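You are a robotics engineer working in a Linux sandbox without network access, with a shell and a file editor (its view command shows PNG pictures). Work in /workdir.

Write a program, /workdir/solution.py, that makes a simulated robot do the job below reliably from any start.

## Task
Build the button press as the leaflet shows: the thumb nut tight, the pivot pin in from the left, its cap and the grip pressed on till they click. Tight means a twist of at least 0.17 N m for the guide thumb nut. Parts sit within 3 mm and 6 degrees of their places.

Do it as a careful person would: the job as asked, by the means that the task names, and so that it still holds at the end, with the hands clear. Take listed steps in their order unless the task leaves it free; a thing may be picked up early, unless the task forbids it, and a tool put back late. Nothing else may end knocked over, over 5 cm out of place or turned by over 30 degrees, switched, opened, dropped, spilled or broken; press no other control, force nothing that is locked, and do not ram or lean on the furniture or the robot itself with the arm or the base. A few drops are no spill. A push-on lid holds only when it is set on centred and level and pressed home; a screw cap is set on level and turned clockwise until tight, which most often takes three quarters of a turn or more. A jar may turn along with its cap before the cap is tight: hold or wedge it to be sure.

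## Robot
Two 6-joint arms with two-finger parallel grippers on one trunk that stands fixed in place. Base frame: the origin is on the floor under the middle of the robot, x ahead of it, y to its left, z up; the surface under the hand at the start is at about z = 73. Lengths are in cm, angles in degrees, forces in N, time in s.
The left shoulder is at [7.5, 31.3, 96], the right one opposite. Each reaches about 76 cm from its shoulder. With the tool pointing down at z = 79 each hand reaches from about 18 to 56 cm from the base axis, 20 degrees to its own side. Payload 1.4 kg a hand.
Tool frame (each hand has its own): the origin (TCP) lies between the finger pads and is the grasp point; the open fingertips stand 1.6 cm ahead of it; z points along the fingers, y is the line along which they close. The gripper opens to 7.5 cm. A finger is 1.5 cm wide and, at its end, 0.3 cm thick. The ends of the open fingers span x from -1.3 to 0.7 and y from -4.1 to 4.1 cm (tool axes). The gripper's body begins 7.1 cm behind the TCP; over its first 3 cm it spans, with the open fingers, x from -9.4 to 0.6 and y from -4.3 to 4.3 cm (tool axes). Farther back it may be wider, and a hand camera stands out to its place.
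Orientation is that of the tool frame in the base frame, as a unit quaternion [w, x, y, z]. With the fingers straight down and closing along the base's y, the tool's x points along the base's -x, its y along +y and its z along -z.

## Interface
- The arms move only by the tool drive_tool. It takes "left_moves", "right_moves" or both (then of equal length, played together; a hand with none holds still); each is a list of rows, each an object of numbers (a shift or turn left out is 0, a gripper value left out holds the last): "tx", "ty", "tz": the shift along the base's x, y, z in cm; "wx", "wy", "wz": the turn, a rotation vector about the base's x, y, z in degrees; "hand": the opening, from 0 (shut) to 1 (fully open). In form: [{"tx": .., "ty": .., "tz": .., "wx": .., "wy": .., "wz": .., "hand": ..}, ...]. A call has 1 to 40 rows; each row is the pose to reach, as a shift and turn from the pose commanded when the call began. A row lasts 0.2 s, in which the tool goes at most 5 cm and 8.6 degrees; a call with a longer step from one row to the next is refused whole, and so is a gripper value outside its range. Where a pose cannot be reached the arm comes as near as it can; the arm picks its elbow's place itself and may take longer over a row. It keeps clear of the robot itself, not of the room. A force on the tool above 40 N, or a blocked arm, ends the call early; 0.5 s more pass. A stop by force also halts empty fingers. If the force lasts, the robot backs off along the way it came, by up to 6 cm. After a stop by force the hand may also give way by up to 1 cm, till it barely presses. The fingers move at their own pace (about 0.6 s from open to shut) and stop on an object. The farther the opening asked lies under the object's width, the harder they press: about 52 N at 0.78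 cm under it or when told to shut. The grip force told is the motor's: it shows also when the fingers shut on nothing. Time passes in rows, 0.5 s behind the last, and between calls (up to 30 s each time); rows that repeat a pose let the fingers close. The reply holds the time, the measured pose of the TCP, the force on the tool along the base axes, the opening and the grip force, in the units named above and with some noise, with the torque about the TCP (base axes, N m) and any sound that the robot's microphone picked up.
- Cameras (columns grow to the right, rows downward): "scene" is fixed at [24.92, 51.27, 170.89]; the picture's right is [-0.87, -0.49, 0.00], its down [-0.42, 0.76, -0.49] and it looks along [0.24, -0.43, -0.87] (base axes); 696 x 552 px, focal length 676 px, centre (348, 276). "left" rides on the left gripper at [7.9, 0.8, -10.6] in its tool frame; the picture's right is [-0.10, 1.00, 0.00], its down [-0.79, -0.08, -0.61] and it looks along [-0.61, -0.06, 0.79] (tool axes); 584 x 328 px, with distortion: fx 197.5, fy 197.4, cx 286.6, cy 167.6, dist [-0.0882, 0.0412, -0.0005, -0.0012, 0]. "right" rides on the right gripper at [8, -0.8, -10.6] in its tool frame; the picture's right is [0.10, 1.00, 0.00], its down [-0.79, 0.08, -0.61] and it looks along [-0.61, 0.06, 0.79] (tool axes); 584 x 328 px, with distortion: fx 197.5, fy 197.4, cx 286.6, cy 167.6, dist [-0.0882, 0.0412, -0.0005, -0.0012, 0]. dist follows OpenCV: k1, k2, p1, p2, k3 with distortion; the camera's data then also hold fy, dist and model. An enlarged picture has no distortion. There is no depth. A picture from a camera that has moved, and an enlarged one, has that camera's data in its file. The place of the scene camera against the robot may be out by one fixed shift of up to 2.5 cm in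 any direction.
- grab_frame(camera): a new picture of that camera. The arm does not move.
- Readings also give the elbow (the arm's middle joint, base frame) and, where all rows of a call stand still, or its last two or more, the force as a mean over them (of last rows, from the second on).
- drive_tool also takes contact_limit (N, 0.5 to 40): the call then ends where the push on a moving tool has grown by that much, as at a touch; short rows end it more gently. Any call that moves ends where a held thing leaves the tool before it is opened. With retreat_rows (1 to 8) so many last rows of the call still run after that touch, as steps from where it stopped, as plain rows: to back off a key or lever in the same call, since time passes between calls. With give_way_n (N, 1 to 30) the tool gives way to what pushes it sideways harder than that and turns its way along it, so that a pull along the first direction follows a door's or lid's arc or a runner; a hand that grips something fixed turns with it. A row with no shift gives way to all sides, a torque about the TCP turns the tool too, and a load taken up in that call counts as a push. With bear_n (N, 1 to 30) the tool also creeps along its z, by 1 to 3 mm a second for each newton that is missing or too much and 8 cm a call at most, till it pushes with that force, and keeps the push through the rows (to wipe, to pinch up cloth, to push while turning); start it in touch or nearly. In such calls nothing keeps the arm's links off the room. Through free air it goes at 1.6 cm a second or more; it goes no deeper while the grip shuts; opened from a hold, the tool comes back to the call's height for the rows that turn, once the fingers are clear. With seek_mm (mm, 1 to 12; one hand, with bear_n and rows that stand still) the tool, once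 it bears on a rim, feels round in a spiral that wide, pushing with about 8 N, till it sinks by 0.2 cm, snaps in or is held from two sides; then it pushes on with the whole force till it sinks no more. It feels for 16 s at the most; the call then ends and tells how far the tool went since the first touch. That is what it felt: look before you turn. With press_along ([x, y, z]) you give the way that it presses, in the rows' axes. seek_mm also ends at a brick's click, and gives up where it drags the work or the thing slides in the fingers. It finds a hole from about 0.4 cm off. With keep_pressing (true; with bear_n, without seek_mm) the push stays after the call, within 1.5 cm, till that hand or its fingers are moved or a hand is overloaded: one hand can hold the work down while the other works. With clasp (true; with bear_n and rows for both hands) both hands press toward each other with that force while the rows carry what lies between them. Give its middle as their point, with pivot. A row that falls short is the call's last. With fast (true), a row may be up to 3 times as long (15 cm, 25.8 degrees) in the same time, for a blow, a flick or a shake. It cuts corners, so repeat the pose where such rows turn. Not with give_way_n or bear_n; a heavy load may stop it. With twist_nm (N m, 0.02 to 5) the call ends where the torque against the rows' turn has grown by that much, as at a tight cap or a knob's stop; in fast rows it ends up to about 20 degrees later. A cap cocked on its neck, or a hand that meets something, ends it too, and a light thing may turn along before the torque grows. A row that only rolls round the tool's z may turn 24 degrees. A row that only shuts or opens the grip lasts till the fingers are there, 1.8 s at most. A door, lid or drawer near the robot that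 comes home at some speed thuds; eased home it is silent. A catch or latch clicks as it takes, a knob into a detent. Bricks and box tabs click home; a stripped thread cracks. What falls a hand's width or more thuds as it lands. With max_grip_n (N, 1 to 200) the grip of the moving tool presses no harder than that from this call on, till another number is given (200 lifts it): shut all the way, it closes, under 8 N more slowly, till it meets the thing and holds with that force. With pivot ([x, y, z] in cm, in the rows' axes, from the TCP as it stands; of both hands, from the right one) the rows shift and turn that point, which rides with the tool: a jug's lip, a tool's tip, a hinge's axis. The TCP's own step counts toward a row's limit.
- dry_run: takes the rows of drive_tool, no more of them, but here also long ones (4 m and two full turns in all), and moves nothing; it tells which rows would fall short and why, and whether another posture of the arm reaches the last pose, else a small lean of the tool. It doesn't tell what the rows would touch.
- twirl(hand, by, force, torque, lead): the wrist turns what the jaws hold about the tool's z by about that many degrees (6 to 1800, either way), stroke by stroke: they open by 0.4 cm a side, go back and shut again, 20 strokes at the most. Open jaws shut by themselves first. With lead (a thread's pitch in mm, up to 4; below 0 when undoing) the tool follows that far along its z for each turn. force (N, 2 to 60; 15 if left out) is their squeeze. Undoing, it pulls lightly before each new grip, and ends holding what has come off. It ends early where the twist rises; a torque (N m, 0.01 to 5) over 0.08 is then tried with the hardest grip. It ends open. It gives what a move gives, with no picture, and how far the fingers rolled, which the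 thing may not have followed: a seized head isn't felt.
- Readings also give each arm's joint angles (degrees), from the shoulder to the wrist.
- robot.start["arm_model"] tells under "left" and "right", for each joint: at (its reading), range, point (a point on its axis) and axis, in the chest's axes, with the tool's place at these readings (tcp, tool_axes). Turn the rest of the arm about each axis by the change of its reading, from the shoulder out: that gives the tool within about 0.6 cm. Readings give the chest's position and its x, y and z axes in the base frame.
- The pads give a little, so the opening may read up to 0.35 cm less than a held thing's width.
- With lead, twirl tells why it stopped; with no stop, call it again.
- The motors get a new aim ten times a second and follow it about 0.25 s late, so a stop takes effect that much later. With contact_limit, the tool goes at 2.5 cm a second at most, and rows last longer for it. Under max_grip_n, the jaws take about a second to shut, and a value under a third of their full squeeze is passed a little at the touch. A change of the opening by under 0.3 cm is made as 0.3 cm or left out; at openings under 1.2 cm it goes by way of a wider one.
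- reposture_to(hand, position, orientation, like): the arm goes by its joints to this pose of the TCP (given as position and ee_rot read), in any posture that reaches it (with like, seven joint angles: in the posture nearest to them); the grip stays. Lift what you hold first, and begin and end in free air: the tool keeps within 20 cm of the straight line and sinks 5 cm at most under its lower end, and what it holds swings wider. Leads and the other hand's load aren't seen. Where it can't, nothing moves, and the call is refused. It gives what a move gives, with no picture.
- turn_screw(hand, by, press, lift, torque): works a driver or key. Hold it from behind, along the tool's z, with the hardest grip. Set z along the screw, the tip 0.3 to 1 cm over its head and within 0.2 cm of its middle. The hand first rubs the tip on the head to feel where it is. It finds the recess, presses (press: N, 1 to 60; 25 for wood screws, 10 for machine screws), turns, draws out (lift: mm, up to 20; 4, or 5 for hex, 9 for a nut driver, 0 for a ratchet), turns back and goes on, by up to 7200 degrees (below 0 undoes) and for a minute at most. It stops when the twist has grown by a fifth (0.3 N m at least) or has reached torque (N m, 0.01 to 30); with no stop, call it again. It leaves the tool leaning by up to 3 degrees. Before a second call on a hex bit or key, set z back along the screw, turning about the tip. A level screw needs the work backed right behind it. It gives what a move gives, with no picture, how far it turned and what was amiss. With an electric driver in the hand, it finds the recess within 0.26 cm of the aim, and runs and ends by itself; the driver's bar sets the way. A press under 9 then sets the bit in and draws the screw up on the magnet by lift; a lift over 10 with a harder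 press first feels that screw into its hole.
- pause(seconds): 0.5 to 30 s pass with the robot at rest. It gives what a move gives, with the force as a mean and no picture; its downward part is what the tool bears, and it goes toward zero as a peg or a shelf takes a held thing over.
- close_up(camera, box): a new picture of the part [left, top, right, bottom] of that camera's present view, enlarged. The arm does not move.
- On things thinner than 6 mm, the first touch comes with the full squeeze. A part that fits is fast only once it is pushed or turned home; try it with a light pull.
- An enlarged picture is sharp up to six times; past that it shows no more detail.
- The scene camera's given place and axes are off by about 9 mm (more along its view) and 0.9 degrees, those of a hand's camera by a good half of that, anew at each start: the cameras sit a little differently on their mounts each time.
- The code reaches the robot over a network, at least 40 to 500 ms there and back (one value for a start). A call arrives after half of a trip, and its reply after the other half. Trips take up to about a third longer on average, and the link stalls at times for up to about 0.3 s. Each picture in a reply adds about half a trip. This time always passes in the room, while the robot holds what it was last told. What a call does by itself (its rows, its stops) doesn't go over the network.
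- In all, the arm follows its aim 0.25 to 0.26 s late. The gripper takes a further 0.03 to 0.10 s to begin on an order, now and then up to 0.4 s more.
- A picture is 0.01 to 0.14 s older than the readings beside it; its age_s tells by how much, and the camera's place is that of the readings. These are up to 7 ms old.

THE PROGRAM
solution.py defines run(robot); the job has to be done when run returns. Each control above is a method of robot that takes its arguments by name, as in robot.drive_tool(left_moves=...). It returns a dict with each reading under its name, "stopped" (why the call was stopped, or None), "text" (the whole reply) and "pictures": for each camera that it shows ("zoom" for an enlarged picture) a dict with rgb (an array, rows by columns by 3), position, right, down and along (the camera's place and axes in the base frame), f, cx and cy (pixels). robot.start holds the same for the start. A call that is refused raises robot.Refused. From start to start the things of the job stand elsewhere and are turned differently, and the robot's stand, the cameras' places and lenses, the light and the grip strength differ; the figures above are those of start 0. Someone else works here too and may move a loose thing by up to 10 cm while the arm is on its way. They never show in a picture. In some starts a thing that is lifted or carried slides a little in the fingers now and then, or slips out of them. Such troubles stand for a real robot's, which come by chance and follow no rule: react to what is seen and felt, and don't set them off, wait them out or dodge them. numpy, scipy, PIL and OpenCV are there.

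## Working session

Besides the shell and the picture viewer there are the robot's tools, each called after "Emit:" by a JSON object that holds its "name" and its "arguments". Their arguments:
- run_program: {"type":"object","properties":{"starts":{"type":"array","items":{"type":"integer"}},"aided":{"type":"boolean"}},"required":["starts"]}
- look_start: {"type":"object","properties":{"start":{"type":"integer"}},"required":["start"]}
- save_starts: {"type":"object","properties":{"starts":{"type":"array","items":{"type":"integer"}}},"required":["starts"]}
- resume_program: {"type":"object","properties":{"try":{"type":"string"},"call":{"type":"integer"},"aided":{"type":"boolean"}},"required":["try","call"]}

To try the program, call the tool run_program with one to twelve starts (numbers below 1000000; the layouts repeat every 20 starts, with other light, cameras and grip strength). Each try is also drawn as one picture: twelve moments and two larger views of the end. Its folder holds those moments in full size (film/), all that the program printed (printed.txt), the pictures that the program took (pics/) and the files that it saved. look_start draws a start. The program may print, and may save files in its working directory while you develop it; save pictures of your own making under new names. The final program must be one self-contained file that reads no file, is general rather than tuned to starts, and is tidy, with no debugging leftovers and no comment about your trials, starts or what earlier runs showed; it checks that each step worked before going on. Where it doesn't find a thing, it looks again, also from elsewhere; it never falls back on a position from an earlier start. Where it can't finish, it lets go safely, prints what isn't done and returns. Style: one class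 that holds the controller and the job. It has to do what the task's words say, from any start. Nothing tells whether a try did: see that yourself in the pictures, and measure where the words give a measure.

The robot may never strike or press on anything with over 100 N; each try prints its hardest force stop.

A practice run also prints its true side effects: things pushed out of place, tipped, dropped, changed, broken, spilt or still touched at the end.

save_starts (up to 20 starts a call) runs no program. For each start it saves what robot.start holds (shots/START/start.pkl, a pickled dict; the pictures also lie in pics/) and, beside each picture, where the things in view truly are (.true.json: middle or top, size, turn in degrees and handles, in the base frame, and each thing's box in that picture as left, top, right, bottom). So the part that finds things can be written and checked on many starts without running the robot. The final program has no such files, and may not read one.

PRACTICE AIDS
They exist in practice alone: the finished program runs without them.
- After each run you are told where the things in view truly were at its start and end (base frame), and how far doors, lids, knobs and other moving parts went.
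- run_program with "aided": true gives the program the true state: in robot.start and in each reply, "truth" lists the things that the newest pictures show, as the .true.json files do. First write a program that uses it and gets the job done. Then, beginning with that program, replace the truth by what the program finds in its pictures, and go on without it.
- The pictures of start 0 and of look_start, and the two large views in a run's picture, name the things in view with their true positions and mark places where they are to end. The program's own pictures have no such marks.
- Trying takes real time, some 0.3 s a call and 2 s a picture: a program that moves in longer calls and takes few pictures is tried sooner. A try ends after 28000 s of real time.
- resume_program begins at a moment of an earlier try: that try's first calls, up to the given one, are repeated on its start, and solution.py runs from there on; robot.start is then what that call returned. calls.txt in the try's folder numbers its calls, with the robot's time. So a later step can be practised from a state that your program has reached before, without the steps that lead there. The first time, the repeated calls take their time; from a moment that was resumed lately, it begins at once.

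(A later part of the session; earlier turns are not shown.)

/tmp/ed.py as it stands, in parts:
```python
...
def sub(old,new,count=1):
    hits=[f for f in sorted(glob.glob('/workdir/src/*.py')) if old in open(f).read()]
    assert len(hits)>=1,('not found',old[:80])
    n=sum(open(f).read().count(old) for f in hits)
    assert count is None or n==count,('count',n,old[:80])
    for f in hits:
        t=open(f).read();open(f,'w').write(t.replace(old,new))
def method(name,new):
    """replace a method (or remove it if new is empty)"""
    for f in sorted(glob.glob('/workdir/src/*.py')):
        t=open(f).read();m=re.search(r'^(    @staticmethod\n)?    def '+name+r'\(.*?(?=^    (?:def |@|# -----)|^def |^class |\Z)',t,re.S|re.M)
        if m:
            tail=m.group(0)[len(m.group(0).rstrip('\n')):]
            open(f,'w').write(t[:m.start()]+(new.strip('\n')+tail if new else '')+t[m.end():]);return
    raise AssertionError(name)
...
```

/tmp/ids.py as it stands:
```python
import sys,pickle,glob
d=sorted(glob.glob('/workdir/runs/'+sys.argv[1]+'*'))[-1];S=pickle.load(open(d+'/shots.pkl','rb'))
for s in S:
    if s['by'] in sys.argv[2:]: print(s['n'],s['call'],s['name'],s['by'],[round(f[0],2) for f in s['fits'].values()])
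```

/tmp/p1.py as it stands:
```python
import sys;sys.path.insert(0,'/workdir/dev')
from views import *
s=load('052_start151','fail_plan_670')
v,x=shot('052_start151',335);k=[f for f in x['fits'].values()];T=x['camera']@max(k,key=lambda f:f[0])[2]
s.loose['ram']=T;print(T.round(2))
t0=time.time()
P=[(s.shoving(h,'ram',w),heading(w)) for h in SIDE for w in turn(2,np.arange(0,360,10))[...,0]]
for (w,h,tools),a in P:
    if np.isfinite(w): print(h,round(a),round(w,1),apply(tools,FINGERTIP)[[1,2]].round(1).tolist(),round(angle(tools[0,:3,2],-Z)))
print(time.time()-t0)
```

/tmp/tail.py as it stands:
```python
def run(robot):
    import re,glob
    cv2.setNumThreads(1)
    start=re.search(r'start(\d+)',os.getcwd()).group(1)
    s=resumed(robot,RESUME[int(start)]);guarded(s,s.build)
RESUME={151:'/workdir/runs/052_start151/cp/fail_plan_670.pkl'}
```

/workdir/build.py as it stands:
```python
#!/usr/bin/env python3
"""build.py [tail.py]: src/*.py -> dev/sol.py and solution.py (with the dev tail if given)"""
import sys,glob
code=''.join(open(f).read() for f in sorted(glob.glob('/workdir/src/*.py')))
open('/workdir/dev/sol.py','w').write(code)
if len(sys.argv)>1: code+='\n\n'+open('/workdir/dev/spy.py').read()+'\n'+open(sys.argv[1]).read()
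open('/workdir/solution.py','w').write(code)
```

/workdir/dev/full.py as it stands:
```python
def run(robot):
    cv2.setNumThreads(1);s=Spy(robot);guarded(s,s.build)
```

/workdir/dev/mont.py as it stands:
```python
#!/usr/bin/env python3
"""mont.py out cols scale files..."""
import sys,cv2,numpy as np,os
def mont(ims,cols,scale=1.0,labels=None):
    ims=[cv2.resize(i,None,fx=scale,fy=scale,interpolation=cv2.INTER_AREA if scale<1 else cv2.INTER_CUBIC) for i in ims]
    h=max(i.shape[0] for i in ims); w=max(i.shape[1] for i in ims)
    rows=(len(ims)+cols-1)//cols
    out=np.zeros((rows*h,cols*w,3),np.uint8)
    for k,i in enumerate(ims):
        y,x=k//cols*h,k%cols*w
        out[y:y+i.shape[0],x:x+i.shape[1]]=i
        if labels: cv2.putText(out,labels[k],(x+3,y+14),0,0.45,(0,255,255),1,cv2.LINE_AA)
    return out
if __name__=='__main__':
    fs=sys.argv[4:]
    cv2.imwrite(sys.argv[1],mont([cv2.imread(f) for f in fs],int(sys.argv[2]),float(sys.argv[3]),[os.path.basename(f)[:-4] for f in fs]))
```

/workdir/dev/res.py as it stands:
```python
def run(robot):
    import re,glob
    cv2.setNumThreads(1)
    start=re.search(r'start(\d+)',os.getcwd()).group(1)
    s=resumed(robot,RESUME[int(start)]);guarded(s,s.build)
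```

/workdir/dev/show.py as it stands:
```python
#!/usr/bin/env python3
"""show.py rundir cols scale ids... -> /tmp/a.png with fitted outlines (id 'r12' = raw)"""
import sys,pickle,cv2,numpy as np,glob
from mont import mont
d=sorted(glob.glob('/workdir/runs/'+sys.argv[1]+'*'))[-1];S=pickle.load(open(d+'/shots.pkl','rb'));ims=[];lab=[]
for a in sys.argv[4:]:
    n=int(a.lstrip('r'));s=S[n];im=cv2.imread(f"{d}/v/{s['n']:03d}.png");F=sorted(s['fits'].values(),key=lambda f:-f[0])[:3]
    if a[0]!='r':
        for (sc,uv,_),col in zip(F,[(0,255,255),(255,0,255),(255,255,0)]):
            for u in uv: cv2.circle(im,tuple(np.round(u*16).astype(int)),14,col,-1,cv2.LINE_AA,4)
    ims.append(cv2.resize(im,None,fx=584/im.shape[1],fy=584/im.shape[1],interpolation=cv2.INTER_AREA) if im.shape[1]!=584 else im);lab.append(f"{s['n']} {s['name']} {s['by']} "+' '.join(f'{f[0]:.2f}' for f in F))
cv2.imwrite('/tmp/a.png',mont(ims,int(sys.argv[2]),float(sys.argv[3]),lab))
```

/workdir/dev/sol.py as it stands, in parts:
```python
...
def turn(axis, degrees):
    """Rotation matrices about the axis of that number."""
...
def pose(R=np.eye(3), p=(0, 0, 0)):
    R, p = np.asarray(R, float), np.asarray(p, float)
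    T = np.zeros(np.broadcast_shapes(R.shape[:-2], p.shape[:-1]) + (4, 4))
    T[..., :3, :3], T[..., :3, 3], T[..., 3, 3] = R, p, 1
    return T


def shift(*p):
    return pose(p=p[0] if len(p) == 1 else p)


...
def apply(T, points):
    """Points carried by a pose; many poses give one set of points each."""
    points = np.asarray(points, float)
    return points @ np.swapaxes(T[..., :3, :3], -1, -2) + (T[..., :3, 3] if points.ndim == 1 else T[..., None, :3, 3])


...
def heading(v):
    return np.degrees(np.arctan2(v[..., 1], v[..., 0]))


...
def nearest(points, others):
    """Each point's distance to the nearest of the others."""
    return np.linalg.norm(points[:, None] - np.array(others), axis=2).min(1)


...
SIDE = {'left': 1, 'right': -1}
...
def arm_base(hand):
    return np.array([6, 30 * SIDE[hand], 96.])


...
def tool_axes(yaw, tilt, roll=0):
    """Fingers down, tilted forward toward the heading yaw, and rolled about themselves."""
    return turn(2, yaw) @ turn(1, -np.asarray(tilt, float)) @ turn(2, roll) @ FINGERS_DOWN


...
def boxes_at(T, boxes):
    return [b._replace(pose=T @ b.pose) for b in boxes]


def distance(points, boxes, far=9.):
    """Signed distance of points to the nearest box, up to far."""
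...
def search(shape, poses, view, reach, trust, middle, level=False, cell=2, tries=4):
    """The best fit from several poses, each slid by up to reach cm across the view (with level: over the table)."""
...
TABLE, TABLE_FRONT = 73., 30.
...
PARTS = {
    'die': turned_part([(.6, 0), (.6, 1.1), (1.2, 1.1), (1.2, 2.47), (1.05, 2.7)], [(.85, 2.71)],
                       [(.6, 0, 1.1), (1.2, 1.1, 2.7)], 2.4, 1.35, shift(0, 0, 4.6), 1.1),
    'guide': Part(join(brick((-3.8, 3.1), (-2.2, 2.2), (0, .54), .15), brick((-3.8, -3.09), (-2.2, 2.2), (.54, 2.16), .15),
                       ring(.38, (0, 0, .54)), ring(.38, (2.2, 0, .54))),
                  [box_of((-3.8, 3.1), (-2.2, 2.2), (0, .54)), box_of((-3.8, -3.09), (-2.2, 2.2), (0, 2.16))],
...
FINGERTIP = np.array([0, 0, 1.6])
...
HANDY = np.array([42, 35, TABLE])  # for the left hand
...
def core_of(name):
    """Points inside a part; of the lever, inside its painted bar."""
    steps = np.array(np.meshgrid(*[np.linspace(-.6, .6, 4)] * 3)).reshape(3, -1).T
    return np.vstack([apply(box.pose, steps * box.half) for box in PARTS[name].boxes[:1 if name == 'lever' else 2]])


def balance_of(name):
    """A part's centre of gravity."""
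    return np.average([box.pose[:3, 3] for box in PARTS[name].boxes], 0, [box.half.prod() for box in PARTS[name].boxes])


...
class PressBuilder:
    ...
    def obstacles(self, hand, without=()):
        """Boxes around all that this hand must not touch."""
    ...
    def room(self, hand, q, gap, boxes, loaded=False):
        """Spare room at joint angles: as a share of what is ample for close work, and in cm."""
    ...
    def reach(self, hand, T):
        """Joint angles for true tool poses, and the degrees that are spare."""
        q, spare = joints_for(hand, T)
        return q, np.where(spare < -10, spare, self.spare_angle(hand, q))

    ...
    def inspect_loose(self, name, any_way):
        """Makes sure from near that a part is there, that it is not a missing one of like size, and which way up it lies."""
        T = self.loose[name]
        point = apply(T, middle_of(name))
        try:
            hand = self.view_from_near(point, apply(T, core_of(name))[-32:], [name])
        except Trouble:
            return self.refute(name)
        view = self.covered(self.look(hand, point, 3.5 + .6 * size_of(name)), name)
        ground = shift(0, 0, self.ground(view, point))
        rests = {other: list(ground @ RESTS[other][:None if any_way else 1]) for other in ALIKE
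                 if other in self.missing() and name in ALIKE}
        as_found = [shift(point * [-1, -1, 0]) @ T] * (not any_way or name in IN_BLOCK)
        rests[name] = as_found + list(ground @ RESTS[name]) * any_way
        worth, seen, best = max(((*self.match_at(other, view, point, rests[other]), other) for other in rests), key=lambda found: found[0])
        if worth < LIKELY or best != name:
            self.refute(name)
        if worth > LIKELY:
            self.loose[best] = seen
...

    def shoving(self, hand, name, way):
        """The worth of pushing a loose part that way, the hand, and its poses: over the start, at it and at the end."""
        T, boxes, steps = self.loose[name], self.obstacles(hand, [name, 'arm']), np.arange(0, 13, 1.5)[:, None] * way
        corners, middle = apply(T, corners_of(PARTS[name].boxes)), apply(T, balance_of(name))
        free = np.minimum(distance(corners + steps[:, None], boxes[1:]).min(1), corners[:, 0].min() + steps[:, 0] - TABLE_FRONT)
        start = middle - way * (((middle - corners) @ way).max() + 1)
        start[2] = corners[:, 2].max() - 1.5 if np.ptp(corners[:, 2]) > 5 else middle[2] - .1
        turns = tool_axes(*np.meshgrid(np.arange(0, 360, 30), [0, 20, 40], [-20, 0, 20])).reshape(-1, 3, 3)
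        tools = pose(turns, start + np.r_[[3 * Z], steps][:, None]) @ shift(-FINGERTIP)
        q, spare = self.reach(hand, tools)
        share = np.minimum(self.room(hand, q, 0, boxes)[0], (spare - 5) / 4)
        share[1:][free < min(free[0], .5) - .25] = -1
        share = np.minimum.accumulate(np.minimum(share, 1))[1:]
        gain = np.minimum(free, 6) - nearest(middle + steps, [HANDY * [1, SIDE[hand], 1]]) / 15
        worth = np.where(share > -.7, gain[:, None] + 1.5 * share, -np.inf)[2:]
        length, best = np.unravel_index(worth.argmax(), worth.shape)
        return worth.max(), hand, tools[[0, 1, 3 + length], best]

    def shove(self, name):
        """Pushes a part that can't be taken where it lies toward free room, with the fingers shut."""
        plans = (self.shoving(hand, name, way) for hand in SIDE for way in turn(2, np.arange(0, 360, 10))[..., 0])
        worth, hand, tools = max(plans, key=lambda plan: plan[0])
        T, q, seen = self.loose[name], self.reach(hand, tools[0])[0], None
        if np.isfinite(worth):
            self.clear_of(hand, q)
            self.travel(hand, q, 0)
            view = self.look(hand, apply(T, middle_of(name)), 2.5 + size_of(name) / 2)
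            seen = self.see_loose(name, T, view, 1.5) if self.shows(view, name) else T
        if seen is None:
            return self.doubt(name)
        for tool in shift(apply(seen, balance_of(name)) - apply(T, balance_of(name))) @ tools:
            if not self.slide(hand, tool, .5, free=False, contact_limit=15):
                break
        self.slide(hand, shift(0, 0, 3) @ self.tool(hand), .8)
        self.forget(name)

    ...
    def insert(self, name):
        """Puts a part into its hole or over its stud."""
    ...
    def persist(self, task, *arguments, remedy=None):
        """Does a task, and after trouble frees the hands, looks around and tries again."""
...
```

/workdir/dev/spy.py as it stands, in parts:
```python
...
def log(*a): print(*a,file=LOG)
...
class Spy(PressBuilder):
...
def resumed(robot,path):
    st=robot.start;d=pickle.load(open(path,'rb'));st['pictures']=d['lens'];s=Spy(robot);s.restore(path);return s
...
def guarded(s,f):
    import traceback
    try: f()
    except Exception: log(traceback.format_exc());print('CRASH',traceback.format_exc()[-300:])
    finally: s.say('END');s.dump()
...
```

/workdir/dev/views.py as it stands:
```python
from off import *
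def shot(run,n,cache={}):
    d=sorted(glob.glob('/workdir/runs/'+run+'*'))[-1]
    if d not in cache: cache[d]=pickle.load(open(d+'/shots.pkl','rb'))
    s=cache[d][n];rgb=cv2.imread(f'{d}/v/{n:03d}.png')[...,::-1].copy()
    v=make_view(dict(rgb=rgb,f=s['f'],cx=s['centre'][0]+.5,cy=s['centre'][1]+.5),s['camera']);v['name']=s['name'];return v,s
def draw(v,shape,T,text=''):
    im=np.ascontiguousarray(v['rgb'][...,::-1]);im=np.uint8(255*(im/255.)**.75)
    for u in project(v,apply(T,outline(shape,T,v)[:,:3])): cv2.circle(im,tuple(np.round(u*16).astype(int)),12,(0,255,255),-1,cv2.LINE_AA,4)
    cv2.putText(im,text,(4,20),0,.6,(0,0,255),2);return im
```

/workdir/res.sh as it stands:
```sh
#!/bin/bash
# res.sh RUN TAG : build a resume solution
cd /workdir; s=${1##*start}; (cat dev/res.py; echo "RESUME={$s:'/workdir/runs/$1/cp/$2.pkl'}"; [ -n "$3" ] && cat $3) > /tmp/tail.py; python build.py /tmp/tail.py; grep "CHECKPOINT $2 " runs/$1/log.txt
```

```bash
cd /workdir; cat > /tmp/e4.py <<'EOF'
import sys; sys.path.insert(0,'/workdir/dev')
from ed import *
method('shoving','''
    def shoving(self, hand, name, way):
        """The worth of pushing a loose part that way where it is held, the hand, and its poses: over the start, at it, at the end."""
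        part, T, boxes = PARTS[name], self.loose[name], self.obstacles(hand, [name, 'arm'])
        path = apply(T, part.hold + .7 * Z) + np.arange(0, 13, 1.5)[:, None] * way
        free = np.minimum(distance(path, boxes[1:]), path[:, 0] - TABLE_FRONT)
        tips = np.r_[path[:1] + 3 * Z, path] - way * (part.width / 2 + 1.2)
        if T[2, 2] < -.9 and part.height > 5:  # it stands on its head, and is tipped over
            tips[:, 2] += part.height - 2
        turns = tool_axes(*np.meshgrid(np.arange(0, 360, 30), [0, 20, 40], [-20, 0, 20])).reshape(-1, 3, 3)
        tools = pose(turns, tips[:, None]) @ shift(-FINGERTIP)
        q, spare = self.reach(hand, tools)
        share = np.minimum(self.room(hand, q, 0, boxes)[0], (spare - 5) / 4)
        share[1] = np.minimum(share[1], self.room(hand, q[1], 0, boxes_at(T, part.boxes))[0])
        share[1:][free < min(free[0], part.width / 2) - .2] = -1
        share = np.minimum.accumulate(np.minimum(share, 1))[1:]
        gain = np.minimum(free, 7) / 2 - nearest(path, [HANDY * [1, .7 * SIDE[hand], 1]]) / 5
        worth = np.where(share > -.5, gain[:, None] + 1.5 * share, -np.inf)[2:]
        length, best = np.unravel_index(worth.argmax(), worth.shape)
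        return worth.max(), hand, tools[[0, 1, 3 + length], best]
''')
sub("shift(apply(seen, balance_of(name)) - apply(T, balance_of(name))) @ tools","shift(apply(seen, PARTS[name].hold) - apply(T, PARTS[name].hold)) @ tools")
sub("for way in turn(2, np.arange(0, 360, 10))[..., 0])","for way in turn(2, np.arange(0, 360, 15))[..., 0])")
EOF
python /tmp/e4.py; python build.py dev/full.py; sed -i 's/0,360,10/0,360,15/' /tmp/p1.py; python /tmp/p1.py | tail -12;
```

```text
 [ 0.    1.    0.06 73.48]
 [ 0.    0.    0.    1.  ]]
left 30 -2.8 [[59.8, 15.5, 74.1], [62.4, 17.0, 74.1]] 40
left 45 -2.0 [[60.2, 15.0, 74.1], [62.3, 17.1, 74.1]] 40
left 60 -1.5 [[60.7, 14.6, 74.1], [63.0, 18.5, 74.1]] 40
left 75 -1.7 [[61.3, 14.3, 74.1], [62.1, 17.2, 74.1]] 40
left 90 -1.8 [[62.0, 14.2, 74.1], [62.0, 17.2, 74.1]] 40
left 105 -2.3 [[62.6, 14.3, 74.1], [61.9, 17.2, 74.1]] 40
left 120 -2.8 [[63.2, 14.6, 74.1], [61.7, 17.2, 74.1]] 40
left -150 -2.9 [[64.2, 18.0, 74.1], [61.6, 16.5, 74.1]] 40
left -135 -1.2 [[63.8, 18.5, 74.1], [55.3, 10.0, 74.1]] 40
6.197462320327759
```

```bash
cd /workdir; cat > /tmp/t_one.py <<'EOF'
def run(robot):
    import re
    cv2.setNumThreads(1)
    start=re.search(r'start(\d+)',os.getcwd()).group(1)
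    s=resumed(robot,RESUME[int(start)]);s.refuted=[]
    def go():
        s.persist(s.survey);s.persist(s.do_step)
    guarded(s,go)
EOF
./res.sh 052_start151 fail_plan_670 /tmp/t_one.py
```

```text
[#670 t=1238 real=1866 cpu=210] CHECKPOINT fail_plan_670 call 670
```

Emit:
{"name": "resume_program", "arguments": {"try": "052_start151", "call": 670, "aided": true}}

```text
start 151: the program ran to its end; ended at 2110 s after 618 calls; force stops 0; side effects: none; picture: runs/053_start151/film.png
truly, at the start (base frame, cm): press frame middle [65.4, -14.0, 85.1], turned -92.0 degrees; lower die middle [55.7, 18.9, 76.4], turned -104.0 degrees; guide bush middle [38.1, 18.3, 74.8], turned -114.0 degrees; return spring middle [42.3, -9.7, 74.2], turned -27.0 degrees; press ram middle [62.5, 28.8, 78.0], turned -42.0 degrees; press lever middle [32.5, -24.1, 74.0], turned -6.0 degrees; pivot pin middle [57.1, 24.2, 77.0], turned -104.0 degrees; edge guide middle [53.4, 7.2, 74.1], turned -171.0 degrees; pivot cap middle [37.0, -14.0, 73.8], turned 0.0 degrees; lever grip middle [59.0, -41.0, 74.4], turned 118.0 degrees; guide thumb nut middle [48.3, -20.8, 73.9], turned -177.0 degrees; torn waist middle [39.0, -76.0, 74.7], turned -90.0 degrees
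truly, at the end (base frame, cm): press frame middle [49.5, -10.9, 85.1], turned -80.0 degrees; lower die middle [45.0, -10.0, 78.9], turned -145.0 degrees; guide bush middle [45.0, -10.0, 89.5], turned -158.0 degrees; return spring middle [45.0, -10.0, 92.5], turned -6.0 degrees; press ram middle [62.1, 25.2, 74.0], turned -2.0 degrees; press lever middle [32.5, -24.1, 74.0], turned -6.0 degrees; pivot pin middle [56.9, 24.3, 77.0], turned -104.0 degrees; edge guide middle [46.1, -16.1, 79.8], turned -80.0 degrees; pivot cap middle [35.9, -42.6, 73.8], turned 66.0 degrees; lever grip middle [59.0, -41.0, 74.4], turned 118.0 degrees; guide thumb nut middle [46.2, -16.4, 80.2], turned -79.0 degrees; die block middle [56.9, 24.3, 74.6], turned -104.0 degrees; leaflet middle [81.5, 24.2, 86.3], turned -104.0 degrees; pink coat button middle [61.2, 58.2, 74.2], turned 146.0 degrees; black coat button middle [65.5, 58.1, 74.2], turned 12.0 degrees; blue coat button middle [61.3, 62.5, 74.2], turned -82.0 degrees
Trying again, as there was no way to take the ram
Trying again, as the ram is nowhere to be seen
Trying again, as the ram is nowhere to be seen
Trying again, as there was no way to take the ram
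Trying again, as there was no way to take the ram
CRASH tr(Spy,name,lambda s,*a,**k: fn(s,lambda:base(s,*a,**k),*a,**k))
                                                           ~~~~^^^^^^^^^^
  File "solution.py", line 1812, in survey
    raise Trouble(f'the {self.missing()[0]} is nowhere to be seen')
<run_path>.Trouble: the ram is nowhere to be seen
```

```bash
cd /workdir; grep -v "loose 0\.[0-9]* \[\|scene frame ok" runs/053_start151/log.txt | cut -c1-220 | head -50; python /tmp/ids.py 053_start151 inspect_loose shove
```

```text
[#681 t=1256 real=16 cpu=7] inspect_loose ['ram'] None
[#681 t=1256 real=16 cpu=7] survey 9 pics; sought ['ram'] errors {} frame [ 49.82 -11.11 -80.25] ([49.5, -10.9], -80.0, 0)
[#681 t=1256 real=16 cpu=7] STEP ram
   v9 left frame ok 0.70 [-0.01 -0.01  0.02 -0.    0.01  0.01]
   v10 left focus spring True 0.62 [-0.01  0.01  0.   -0.    0.03 -0.  ]
[#684 t=1262 real=21 cpu=9] see_seated ['spring'] True
[#690 t=1283 real=36 cpu=16] forget ['ram'] None
[#690 t=1283 real=36 cpu=16] shove ['ram'] None
[#690 t=1283 real=36 cpu=16] CHECKPOINT fail_plan_690 call 690
[#690 t=1283 real=36 cpu=16] TROUBLE ram there was no way to take the ram
[#690 t=1283 real=36 cpu=16] recover [Trouble('there was no way to take the ram')] None
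[#723 t=1326 real=92 cpu=42] refute ['ram'] None
[#723 t=1326 real=92 cpu=42] inspect_loose ['ram'] None
[#786 t=1404 real=186 cpu=91] refute ['ram'] None
[#786 t=1404 real=186 cpu=91] inspect_loose ['ram'] None
[#863 t=1505 real=306 cpu=152] recover [Trouble('the ram is nowhere to be seen')] None
[#875 t=1527 real=323 cpu=158] refute ['ram'] None
[#875 t=1527 real=323 cpu=158] inspect_loose ['ram'] None
[#1044 t=1745 real=596 cpu=297] recover [Trouble('the ram is nowhere to be seen')] None
[#1056 t=1765 real=616 cpu=303] inspect_loose ['ram'] None
[#1056 t=1765 real=616 cpu=303] survey 9 pics; sought ['ram'] errors {} frame [ 49.81 -11.1  -80.24] ([49.5, -10.9], -80.0, 0)
[#1056 t=1765 real=616 cpu=303] STEP ram
   v353 left frame ok 0.62 [ 0.   -0.    0.01 -0.01  0.   -0.01]
   v354 left focus spring True 0.62 [ 0.05  0.03  0.   -0.01  0.02  0.  ]
[#1059 t=1772 real=621 cpu=305] see_seated ['spring'] True
[#1065 t=1792 real=635 cpu=311] forget ['ram'] None
[#1065 t=1792 real=635 cpu=311] shove ['ram'] None
[#1065 t=1792 real=635 cpu=311] CHECKPOINT fail_plan_1065 call 1065
[#1065 t=1792 real=635 cpu=311] TROUBLE ram there was no way to take the ram
[#1065 t=1792 real=635 cpu=311] recover [Trouble('there was no way to take the ram')] None
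[#1098 t=1840 real=694 cpu=342] inspect_loose ['ram'] None
[#1098 t=1840 real=694 cpu=342] survey 31 pics; sought ['ram'] errors {} frame [ 49.81 -11.1  -80.25] ([49.5, -10.9], -80.0, 0)
[#1098 t=1840 real=694 cpu=342] STEP ram
   v387 left frame ok 0.64 [ 0.  0. -0. -0. -0. -0.]
   v388 left focus spring True 0.58 [ 0.02  0.05  0.   -0.02  0.03  0.  ]
[#1101 t=1846 real=699 cpu=344] see_seated ['spring'] True
[#1107 t=1868 real=715 cpu=351] forget ['ram'] None
[#1107 t=1868 real=715 cpu=351] shove ['ram'] None
[#1107 t=1868 real=715 cpu=351] CHECKPOINT fail_plan_1107 call 1107
[#1107 t=1868 real=715 cpu=351] TROUBLE ram there was no way to take the ram
[#1107 t=1868 real=715 cpu=351] recover [Trouble('there was no way to take the ram')] None
[#1140 t=1916 real=776 cpu=381] refute ['ram'] None
[#1140 t=1916 real=776 cpu=381] inspect_loose ['ram'] None
Traceback (most recent call last):
  File "solution.py", line 3091, in guarded
    try: f()
         ~^^
  File "solution.py", line 3123, in go
    s.persist(s.survey);s.persist(s.do_step)
                        ~~~~~~~~~^^^^^^^^^^^
8 681 left inspect_loose [0.58]
11 686 left shove [0.57]
42 723 left inspect_loose [0.55]
101 786 left inspect_loose [0.43]
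182 875 left inspect_loose [0.53]
352 1056 left inspect_loose [0.58]
355 1061 left shove [0.58]
386 1098 left inspect_loose [0.55]
389 1103 left shove [0.64]
420 1140 left inspect_loose [0.51]
```

```bash
cd /workdir/dev; python show.py 053_start151 3 0.7 11 42 101 182 355 386 389 420 13
```

```text
(no output)
```

View /tmp/a.png

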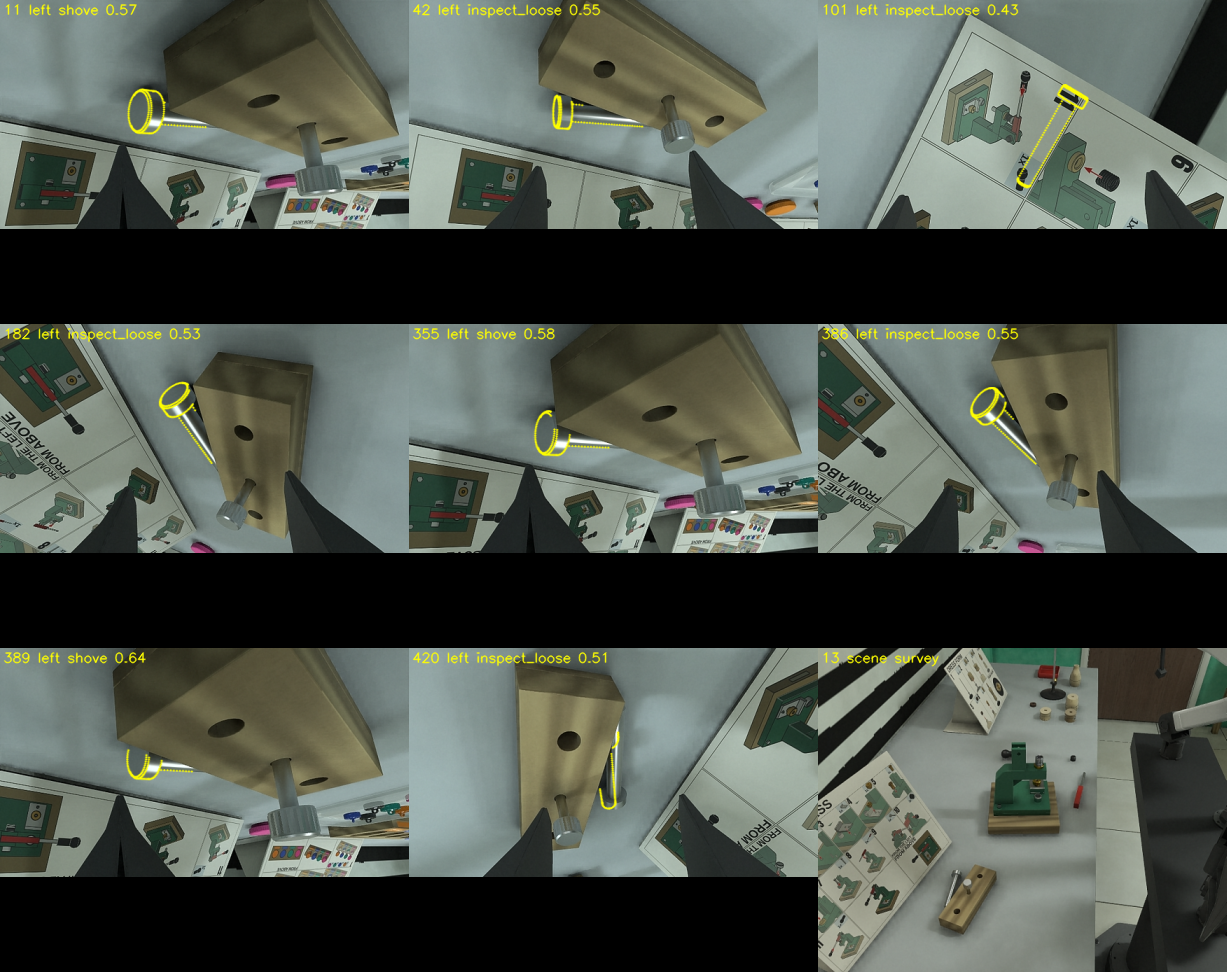

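```bash
cd /workdir; python - <<'EOF'
import sys; sys.path.insert(0,'/workdir/dev')
from ed import *
sub("share[1:][free < min(free[0], part.width / 2) - .2] = -1","share[1:][free < min(free[0], part.width / 2) / 3] = -1")
sub("""        gain = np.minimum(free, 7) / 2 - nearest(path, [HANDY * [1, .7 * SIDE[hand], 1]]) / 5
        worth = np.where(share > -.5, gain[:, None] + 1.5 * share, -np.inf)[2:]
""","""        ease = np.minimum(free, 6) / 2 - np.abs(np.linalg.norm((path - arm_base(hand))[:, :2], axis=1) - 36) / 3
        worth = np.where((share > -.5) & (ease > ease[0] - .3)[:, None], ease[:, None] + 1.5 * share, -np.inf)[2:]
""")
sub("apply(T, core_of(name))[-32:], [name])","apply(T, core_of(name))[::3], [name])")
EOF
cat >> dev/spy.py <<'EOF'
_shoving=PressBuilder.shoving
def shoving(s,hand,name,way):
    w,h,tools=r=_shoving(s,hand,name,way)
    if np.isfinite(w): log('   shoving',h,round(heading(way)),round(w,1),apply(tools,FINGERTIP)[1:].round(1).tolist())
    return r
Spy.shoving=shoving
EOF
python build.py dev/full.py; python /tmp/p1.py | grep shoving; ./res.sh 052_start151 fail_plan_670 /tmp/t_one.py
```

```text
   shoving left 45 -5.1 [[60.2, 15.0, 74.1], [62.3, 17.1, 74.1]]
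   shoving left 60 -4.6 [[60.7, 14.6, 74.1], [62.2, 17.2, 74.1]]
   shoving left 75 -4.7 [[61.3, 14.3, 74.1], [62.1, 17.2, 74.1]]
   shoving left 90 -4.6 [[62.0, 14.2, 74.1], [62.0, 17.2, 74.1]]
   shoving left 105 -5.1 [[62.6, 14.3, 74.1], [61.9, 17.2, 74.1]]
   shoving left -150 -2.1 [[64.2, 18.0, 74.1], [53.8, 12.0, 74.1]]
   shoving left -135 -3.2 [[63.8, 18.5, 74.1], [55.3, 10.0, 74.1]]
[#670 t=1238 real=1866 cpu=210] CHECKPOINT fail_plan_670 call 670
```

Emit:
{"name": "resume_program", "arguments": {"try": "052_start151", "call": 670, "aided": true}}

```text
start 151: the program ran to its end; ended at 1431 s after 120 calls; force stops 0; side effects: none; picture: runs/054_start151/film.png
truly, at the start (base frame, cm): press frame middle [65.4, -14.0, 85.1], turned -92.0 degrees; lower die middle [55.7, 18.9, 76.4], turned -104.0 degrees; guide bush middle [38.1, 18.3, 74.8], turned -114.0 degrees; return spring middle [42.3, -9.7, 74.2], turned -27.0 degrees; press ram middle [62.5, 28.8, 78.0], turned -42.0 degrees; press lever middle [32.5, -24.1, 74.0], turned -6.0 degrees; pivot pin middle [57.1, 24.2, 77.0], turned -104.0 degrees; edge guide middle [53.4, 7.2, 74.1], turned -171.0 degrees; pivot cap middle [37.0, -14.0, 73.8], turned 0.0 degrees; lever grip middle [59.0, -41.0, 74.4], turned 118.0 degrees; guide thumb nut middle [48.3, -20.8, 73.9], turned -177.0 degrees; torn waist middle [39.0, -76.0, 74.7], turned -90.0 degrees
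truly, at the end (base frame, cm): press frame middle [49.5, -10.9, 85.1], turned -80.0 degrees; lower die middle [45.0, -10.0, 78.9], turned -145.0 degrees; guide bush middle [45.0, -10.0, 89.5], turned -155.0 degrees; return spring middle [44.9, -10.1, 92.5], turned -4.0 degrees; press ram middle [44.9, -10.0, 89.7], turned 146.0 degrees; press lever middle [32.5, -24.1, 74.0], turned -6.0 degrees; pivot pin middle [56.5, 24.4, 77.0], turned -106.0 degrees; edge guide middle [46.1, -16.1, 79.8], turned -80.0 degrees; pivot cap middle [35.9, -42.6, 73.8], turned 66.0 degrees; lever grip middle [59.0, -41.0, 74.4], turned 118.0 degrees; guide thumb nut middle [46.2, -16.5, 80.2], turned -79.0 degrees
Trying again, as there was no way to take the ram
```

```bash
cd /workdir; for r in 157 159; do sed -n '/STEP pin/,/TROUBLE pin/p' runs/052_start$r/log.txt | grep -v "frame ok" | sed 's/lag.*//' | cut -c1-150 | tail -22; echo; done; grep -B12 -A3 "pin slipped" runs/052_start143/log.txt | sed 's/lag.*//' | cut -c1-170 | head -16
```

```text
[#874 t=1413 real=2079 cpu=178] leave ['right'] None
   v418 right focus grip True 0.64 [-0.12  0.12  0.21 -0.99 -0.82 -0.08]
[#879 t=1422 real=2087 cpu=179] see_seated ['grip'] True
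   settle in 3
   press True l at [ -0.21 -13.92  22.69] q [-81.  38. 125. -76.  58. -92.] maxlead [6.5 0.1 0.8 0.8 4.4 0.3] r at [11.54 -4.9   5.25] q [  9.  29. 11
   ! #892 drive_tool None ['heard: snap']
   press True l at [ -0.27 -13.83  22.66] q [-81.  38. 125. -76.  58. -91.] maxlead [8.3 0.8 0.4 1.3 4.8 0.3] r at [11.44 -4.95  5.17] q [ 10.  30. 11
[#892 t=1454 real=2156 cpu=182] press ['left', 'right'] None
[#896 t=1459 real=2163 cpu=182] snap_grip [] True
   v422 right focus grip True 0.87 [ 0.    0.13  0.02 -0.49 -0.3  -0.08]
[#901 t=1476 real=2175 cpu=184] see_seated ['grip'] True
[#901 t=1476 real=2175 cpu=184] centre_lever [] None
[#901 t=1476 real=2175 cpu=184] DONE grip (array([  0.02, -10.9 ,  22.6 ]), 90, 94.0)
[#901 t=1476 real=2175 cpu=184] CHECKPOINT grip call 901
   v425 block loose 0.82 [ 0.03 -0.03 -0.04]
[#905 t=1482 real=2184 cpu=186] survey 3 pics; sought [] errors {} frame [ 47.27 -11.63 -88.  ] ([48.0, -11.2], -88.0, 0)
[#905 t=1482 real=2184 cpu=186] STEP die
   v427 right focus die True 0.81 [-0.02 -0.06 -0.01  0.03 -0.11  0.  ]
[#908 t=1489 real=2190 cpu=187] see_seated ['die'] True
[#908 t=1489 real=2190 cpu=187] DONE die (array([0.  , 0.01, 5.9 ]), 0, 14.0)
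[#908 t=1489 real=2190 cpu=187] CHECKPOINT die2 call 908
[#909 t=1495 real=2192 cpu=187] END

   press True l at [ -0.31 -13.7   23.27] q [ -79.   26.  113.   -2.   55. -104.] maxlead [6.3 0.  1.2 1.2 6.3 0.5] r at [11.07 -5.24  5.22] q [ 10.  
   press True l at [ -0.38 -13.52  23.32] q [ -79.   26.  113.   -1.   55. -105.] maxlead [7.6 0.7 1.2 1.6 7.9 0.7] r at [10.97 -5.31  5.2 ] q [ 10.  
   ! #1178 drive_tool None ['heard: snap']
   press True l at [ -0.42 -13.6   23.18] q [ -79.   26.  113.   -3.   56. -105.] maxlead [8.6 0.5 1.4 2.2 8.8 1.1] r at [10.85 -5.31  5.18] q [ 10.  
[#1178 t=1839 real=2701 cpu=287] press ['left', 'right'] None
[#1182 t=1844 real=2704 cpu=287] snap_grip [] True
   v545 right focus grip True 0.82 [ 0.15  0.13  0.01 -0.23  0.26 -0.03]
[#1187 t=1861 real=2714 cpu=289] see_seated ['grip'] True
   settle in 3
   v548 right focus grip True 0.72 [-0.05  0.16 -0.09 -0.76 -0.04 -0.03]
[#1201 t=1881 real=2728 cpu=291] see_seated ['grip'] True
[#1201 t=1881 real=2728 cpu=291] centre_lever [] None
[#1201 t=1881 real=2728 cpu=291] DONE grip (array([  0.05, -10.98,  22.6 ]), 90, -87.0)
[#1201 t=1881 real=2728 cpu=291] CHECKPOINT grip call 1201
   v551 block loose 0.85 [ 0.02 -0.04  0.08]
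[#1205 t=1887 real=2734 cpu=293] survey 3 pics; sought [] errors {} frame [ 48.19 -11.47 -87.5 ] ([48.5, -11.1], -87.0, 0)
[#1205 t=1887 real=2734 cpu=293] STEP die
   v553 right focus die True 0.74 [ 0.01  0.03  0.02 -0.19 -0.24  0.  ]
[#1208 t=1894 real=2738 cpu=295] see_seated ['die'] True
[#1208 t=1894 real=2738 cpu=295] DONE die (array([-0.07,  0.04,  5.9 ]), 0, 2.0)
[#1208 t=1894 real=2738 cpu=295] CHECKPOINT die2 call 1208
[#1209 t=1900 real=2740 cpu=295] END

   v292 scene frame ok 0.62 [ 0. -0. -0. -0. -0. -0.]
   v294 block loose 0.89 [ 0.01  0.02 -0.06]
   v295 pin loose 0.65 [ 0.01  0.02 -0.01]
   v296 grip loose 0.65 [ 0.04  0.01 -0.11]
   v297 cap loose 0.69 [ 0.04  0.01 -0.  ]
[#632 t=1159 real=1601 cpu=120] survey 6 pics; sought [] errors {'block': 1.8, 'pin': 1.8} frame [ 47.73 -12.51 -86.77] ([49.3, -12.7], -87.0, 0)
[#632 t=1159 real=1601 cpu=120] STEP pin
[#632 t=1159 real=1602 cpu=120] plan pin left 20 w 2.02 skew 0 cost 0.2 None
   v298 pin loose 0.66 [-0.07 -0.01 -0.02]
   v299 pin loose 0.65 [ 0.09  0.19 -0.  ]
   ! #639 drive_tool stopped in row 7 (left hand): the held thing left the tool; the commanded pose is now the measured one ['stopped in row 7 (left hand): the held thing
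[#639 t=1176 real=1614 cpu=121] forget ['pin'] None
[#639 t=1176 real=1614 cpu=121] TROUBLE pin the pin slipped out of the left hand
[#639 t=1176 real=1614 cpu=121] recover [Lost('the pin slipped out of the left hand')] None
   v300 scene frame ok 0.62 [ 0. -0. -0. -0. -0. -0.]
   v302 block loose 0.89 [-0.13  0.04 -0.06]
```

```bash
cd /workdir; sed -n '/STEP cap/,/TROUBLE cap/p' runs/052_start142/log.txt | grep -v "frame ok" | sed 's/lag.*//' | cut -c1-190 | tail -22; echo; grep -B8 -A2 "was stopped on" runs/052_start154/log.txt | cut -c1-250 | head -14
```

```text
   press True l at [ -0.81 -13.64  22.66] q [-79.  34. 133. -77.  68. -89.] maxlead [6.4 0.2 1.1 1.5 1.7 1.1] r at [11.27 -4.9   5.23] q [ 18.  29. 118.  19.   4. -33.] maxlead [0.1 7.1 4.4 
   press True l at [ -0.91 -13.83  22.62] q [-79.  34. 134. -78.  68. -90.] maxlead [6.8 0.2 0.6 1.  2.  0.7] r at [11.23 -4.91  5.21] q [ 18.  29. 118.  19.   3. -33.] maxlead [0.2 7.8 3.9 
   ! #944 drive_tool None ['heard: snap']
   press True l at [ -1.11 -13.12  22.56] q [-78.  34. 133. -77.  67. -90.] maxlead [7.7 0.2 1.4 0.3 2.  0.4] r at [10.44 -4.97  5.22] q [ 19.  29. 118.  18.   5. -33.] maxlead [0.5 6.4 4.6 
[#944 t=1565 real=2497 cpu=224] press ['left', 'right'] None
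[#948 t=1570 real=2505 cpu=224] snap_grip [] True
   v440 right frame FAILED 0.50 [0. 0. 0. 0. 0. 0.]
   v442 right focus grip True 0.82 [-0.11  0.23 -0.01  0.43 -1.87  0.01]
[#954 t=1589 real=2518 cpu=225] see_seated ['grip'] True
   v445 right focus grip True 0.56 [ 0.06  0.23 -0.06  0.4   0.03  0.01]
[#965 t=1609 real=2538 cpu=228] see_seated ['grip'] True
[#965 t=1609 real=2538 cpu=228] centre_lever [] None
[#965 t=1609 real=2538 cpu=228] DONE grip (array([  0.04, -10.96,  22.6 ]), 90, -94.0)
[#965 t=1609 real=2538 cpu=228] CHECKPOINT grip call 965
   v448 block loose 0.85 [-0.04  0.06 -0.15]
[#969 t=1615 real=2545 cpu=230] survey 3 pics; sought [] errors {} frame [ 47.98  -5.81 -92.29] ([48.0, -5.8], -93.0, 0)
[#969 t=1615 real=2545 cpu=230] STEP die
   v450 right focus die True 0.64 [-0.03 -0.01  0.03  0.06  0.07 -0.  ]
[#972 t=1622 real=2550 cpu=231] see_seated ['die'] True
[#972 t=1622 real=2550 cpu=231] DONE die (array([-0.03,  0.05,  5.9 ]), 0, 74.0)
[#972 t=1622 real=2550 cpu=231] CHECKPOINT die2 call 972
[#973 t=1628 real=2552 cpu=231] END

[#1103 t=1948 real=2666 cpu=278] snap_grip [] True
   v573 right frame ok 0.62 [ 0.  0. -0.  0. -0.  0.]
   v574 right focus grip True 0.85 [-0.19  0.13  0.21 -0.46 -0.93 -0.04]
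[#1108 t=1965 real=2676 cpu=280] see_seated ['grip'] True
   ! #1110 drive_tool None ['left hand out of reach, approached as far as the arm can: row 36 (row 36: the arm would meet the other arm; short by 1.1 cm and 2.0 degrees)']
   ! #1112 drive_tool None ['left hand out of reach, approached as far as the arm can: row 1 (row 1: the arm would meet the other arm; short by 0.9 cm and 2.0 degrees)']
   ! #1114 drive_tool None ['left hand out of reach, approached as far as the arm can: row 1 (row 1: the arm would meet the other arm; short by 0.9 cm and 2.0 degrees)']
[#1115 t=1986 real=2683 cpu=280] CHECKPOINT fail_travel_1115 call 1115
[#1115 t=1986 real=2683 cpu=280] centre_lever TROUBLE the left hand was stopped on its way
[#1115 t=1986 real=2683 cpu=280] TROUBLE grip the left hand was stopped on its way
[#1115 t=1986 real=2683 cpu=280] recover [Trouble('the left hand was stopped on its way')] None
   v575 scene frame ok 0.60 [-0.  0. -0.  0. -0. -0.]
   v577 block loose 0.80 [ 0.04 -0.04 -0.08]
```

```bash
cd /workdir; ls; wc -l src/*; cp -r src /tmp/src_055; ls runs | tail -20
```

```text
build.py
dev
pics
res.sh
runs
shots
solution.py
src
start0
   252 src/a_space.py
   326 src/b_vision.py
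   321 src/c_things.py
   649 src/d_core.py
   299 src/e_find.py
   577 src/f_parts.py
   148 src/g_haul.py
   383 src/h_job.py
  2955 total
048_start139
048_start87
049_start133
050_start5
051_start128
051_start5
052_start110
052_start124
052_start126
052_start142
052_start143
052_start145
052_start147
052_start149
052_start151
052_start154
052_start157
052_start159
053_start151
054_start151
```

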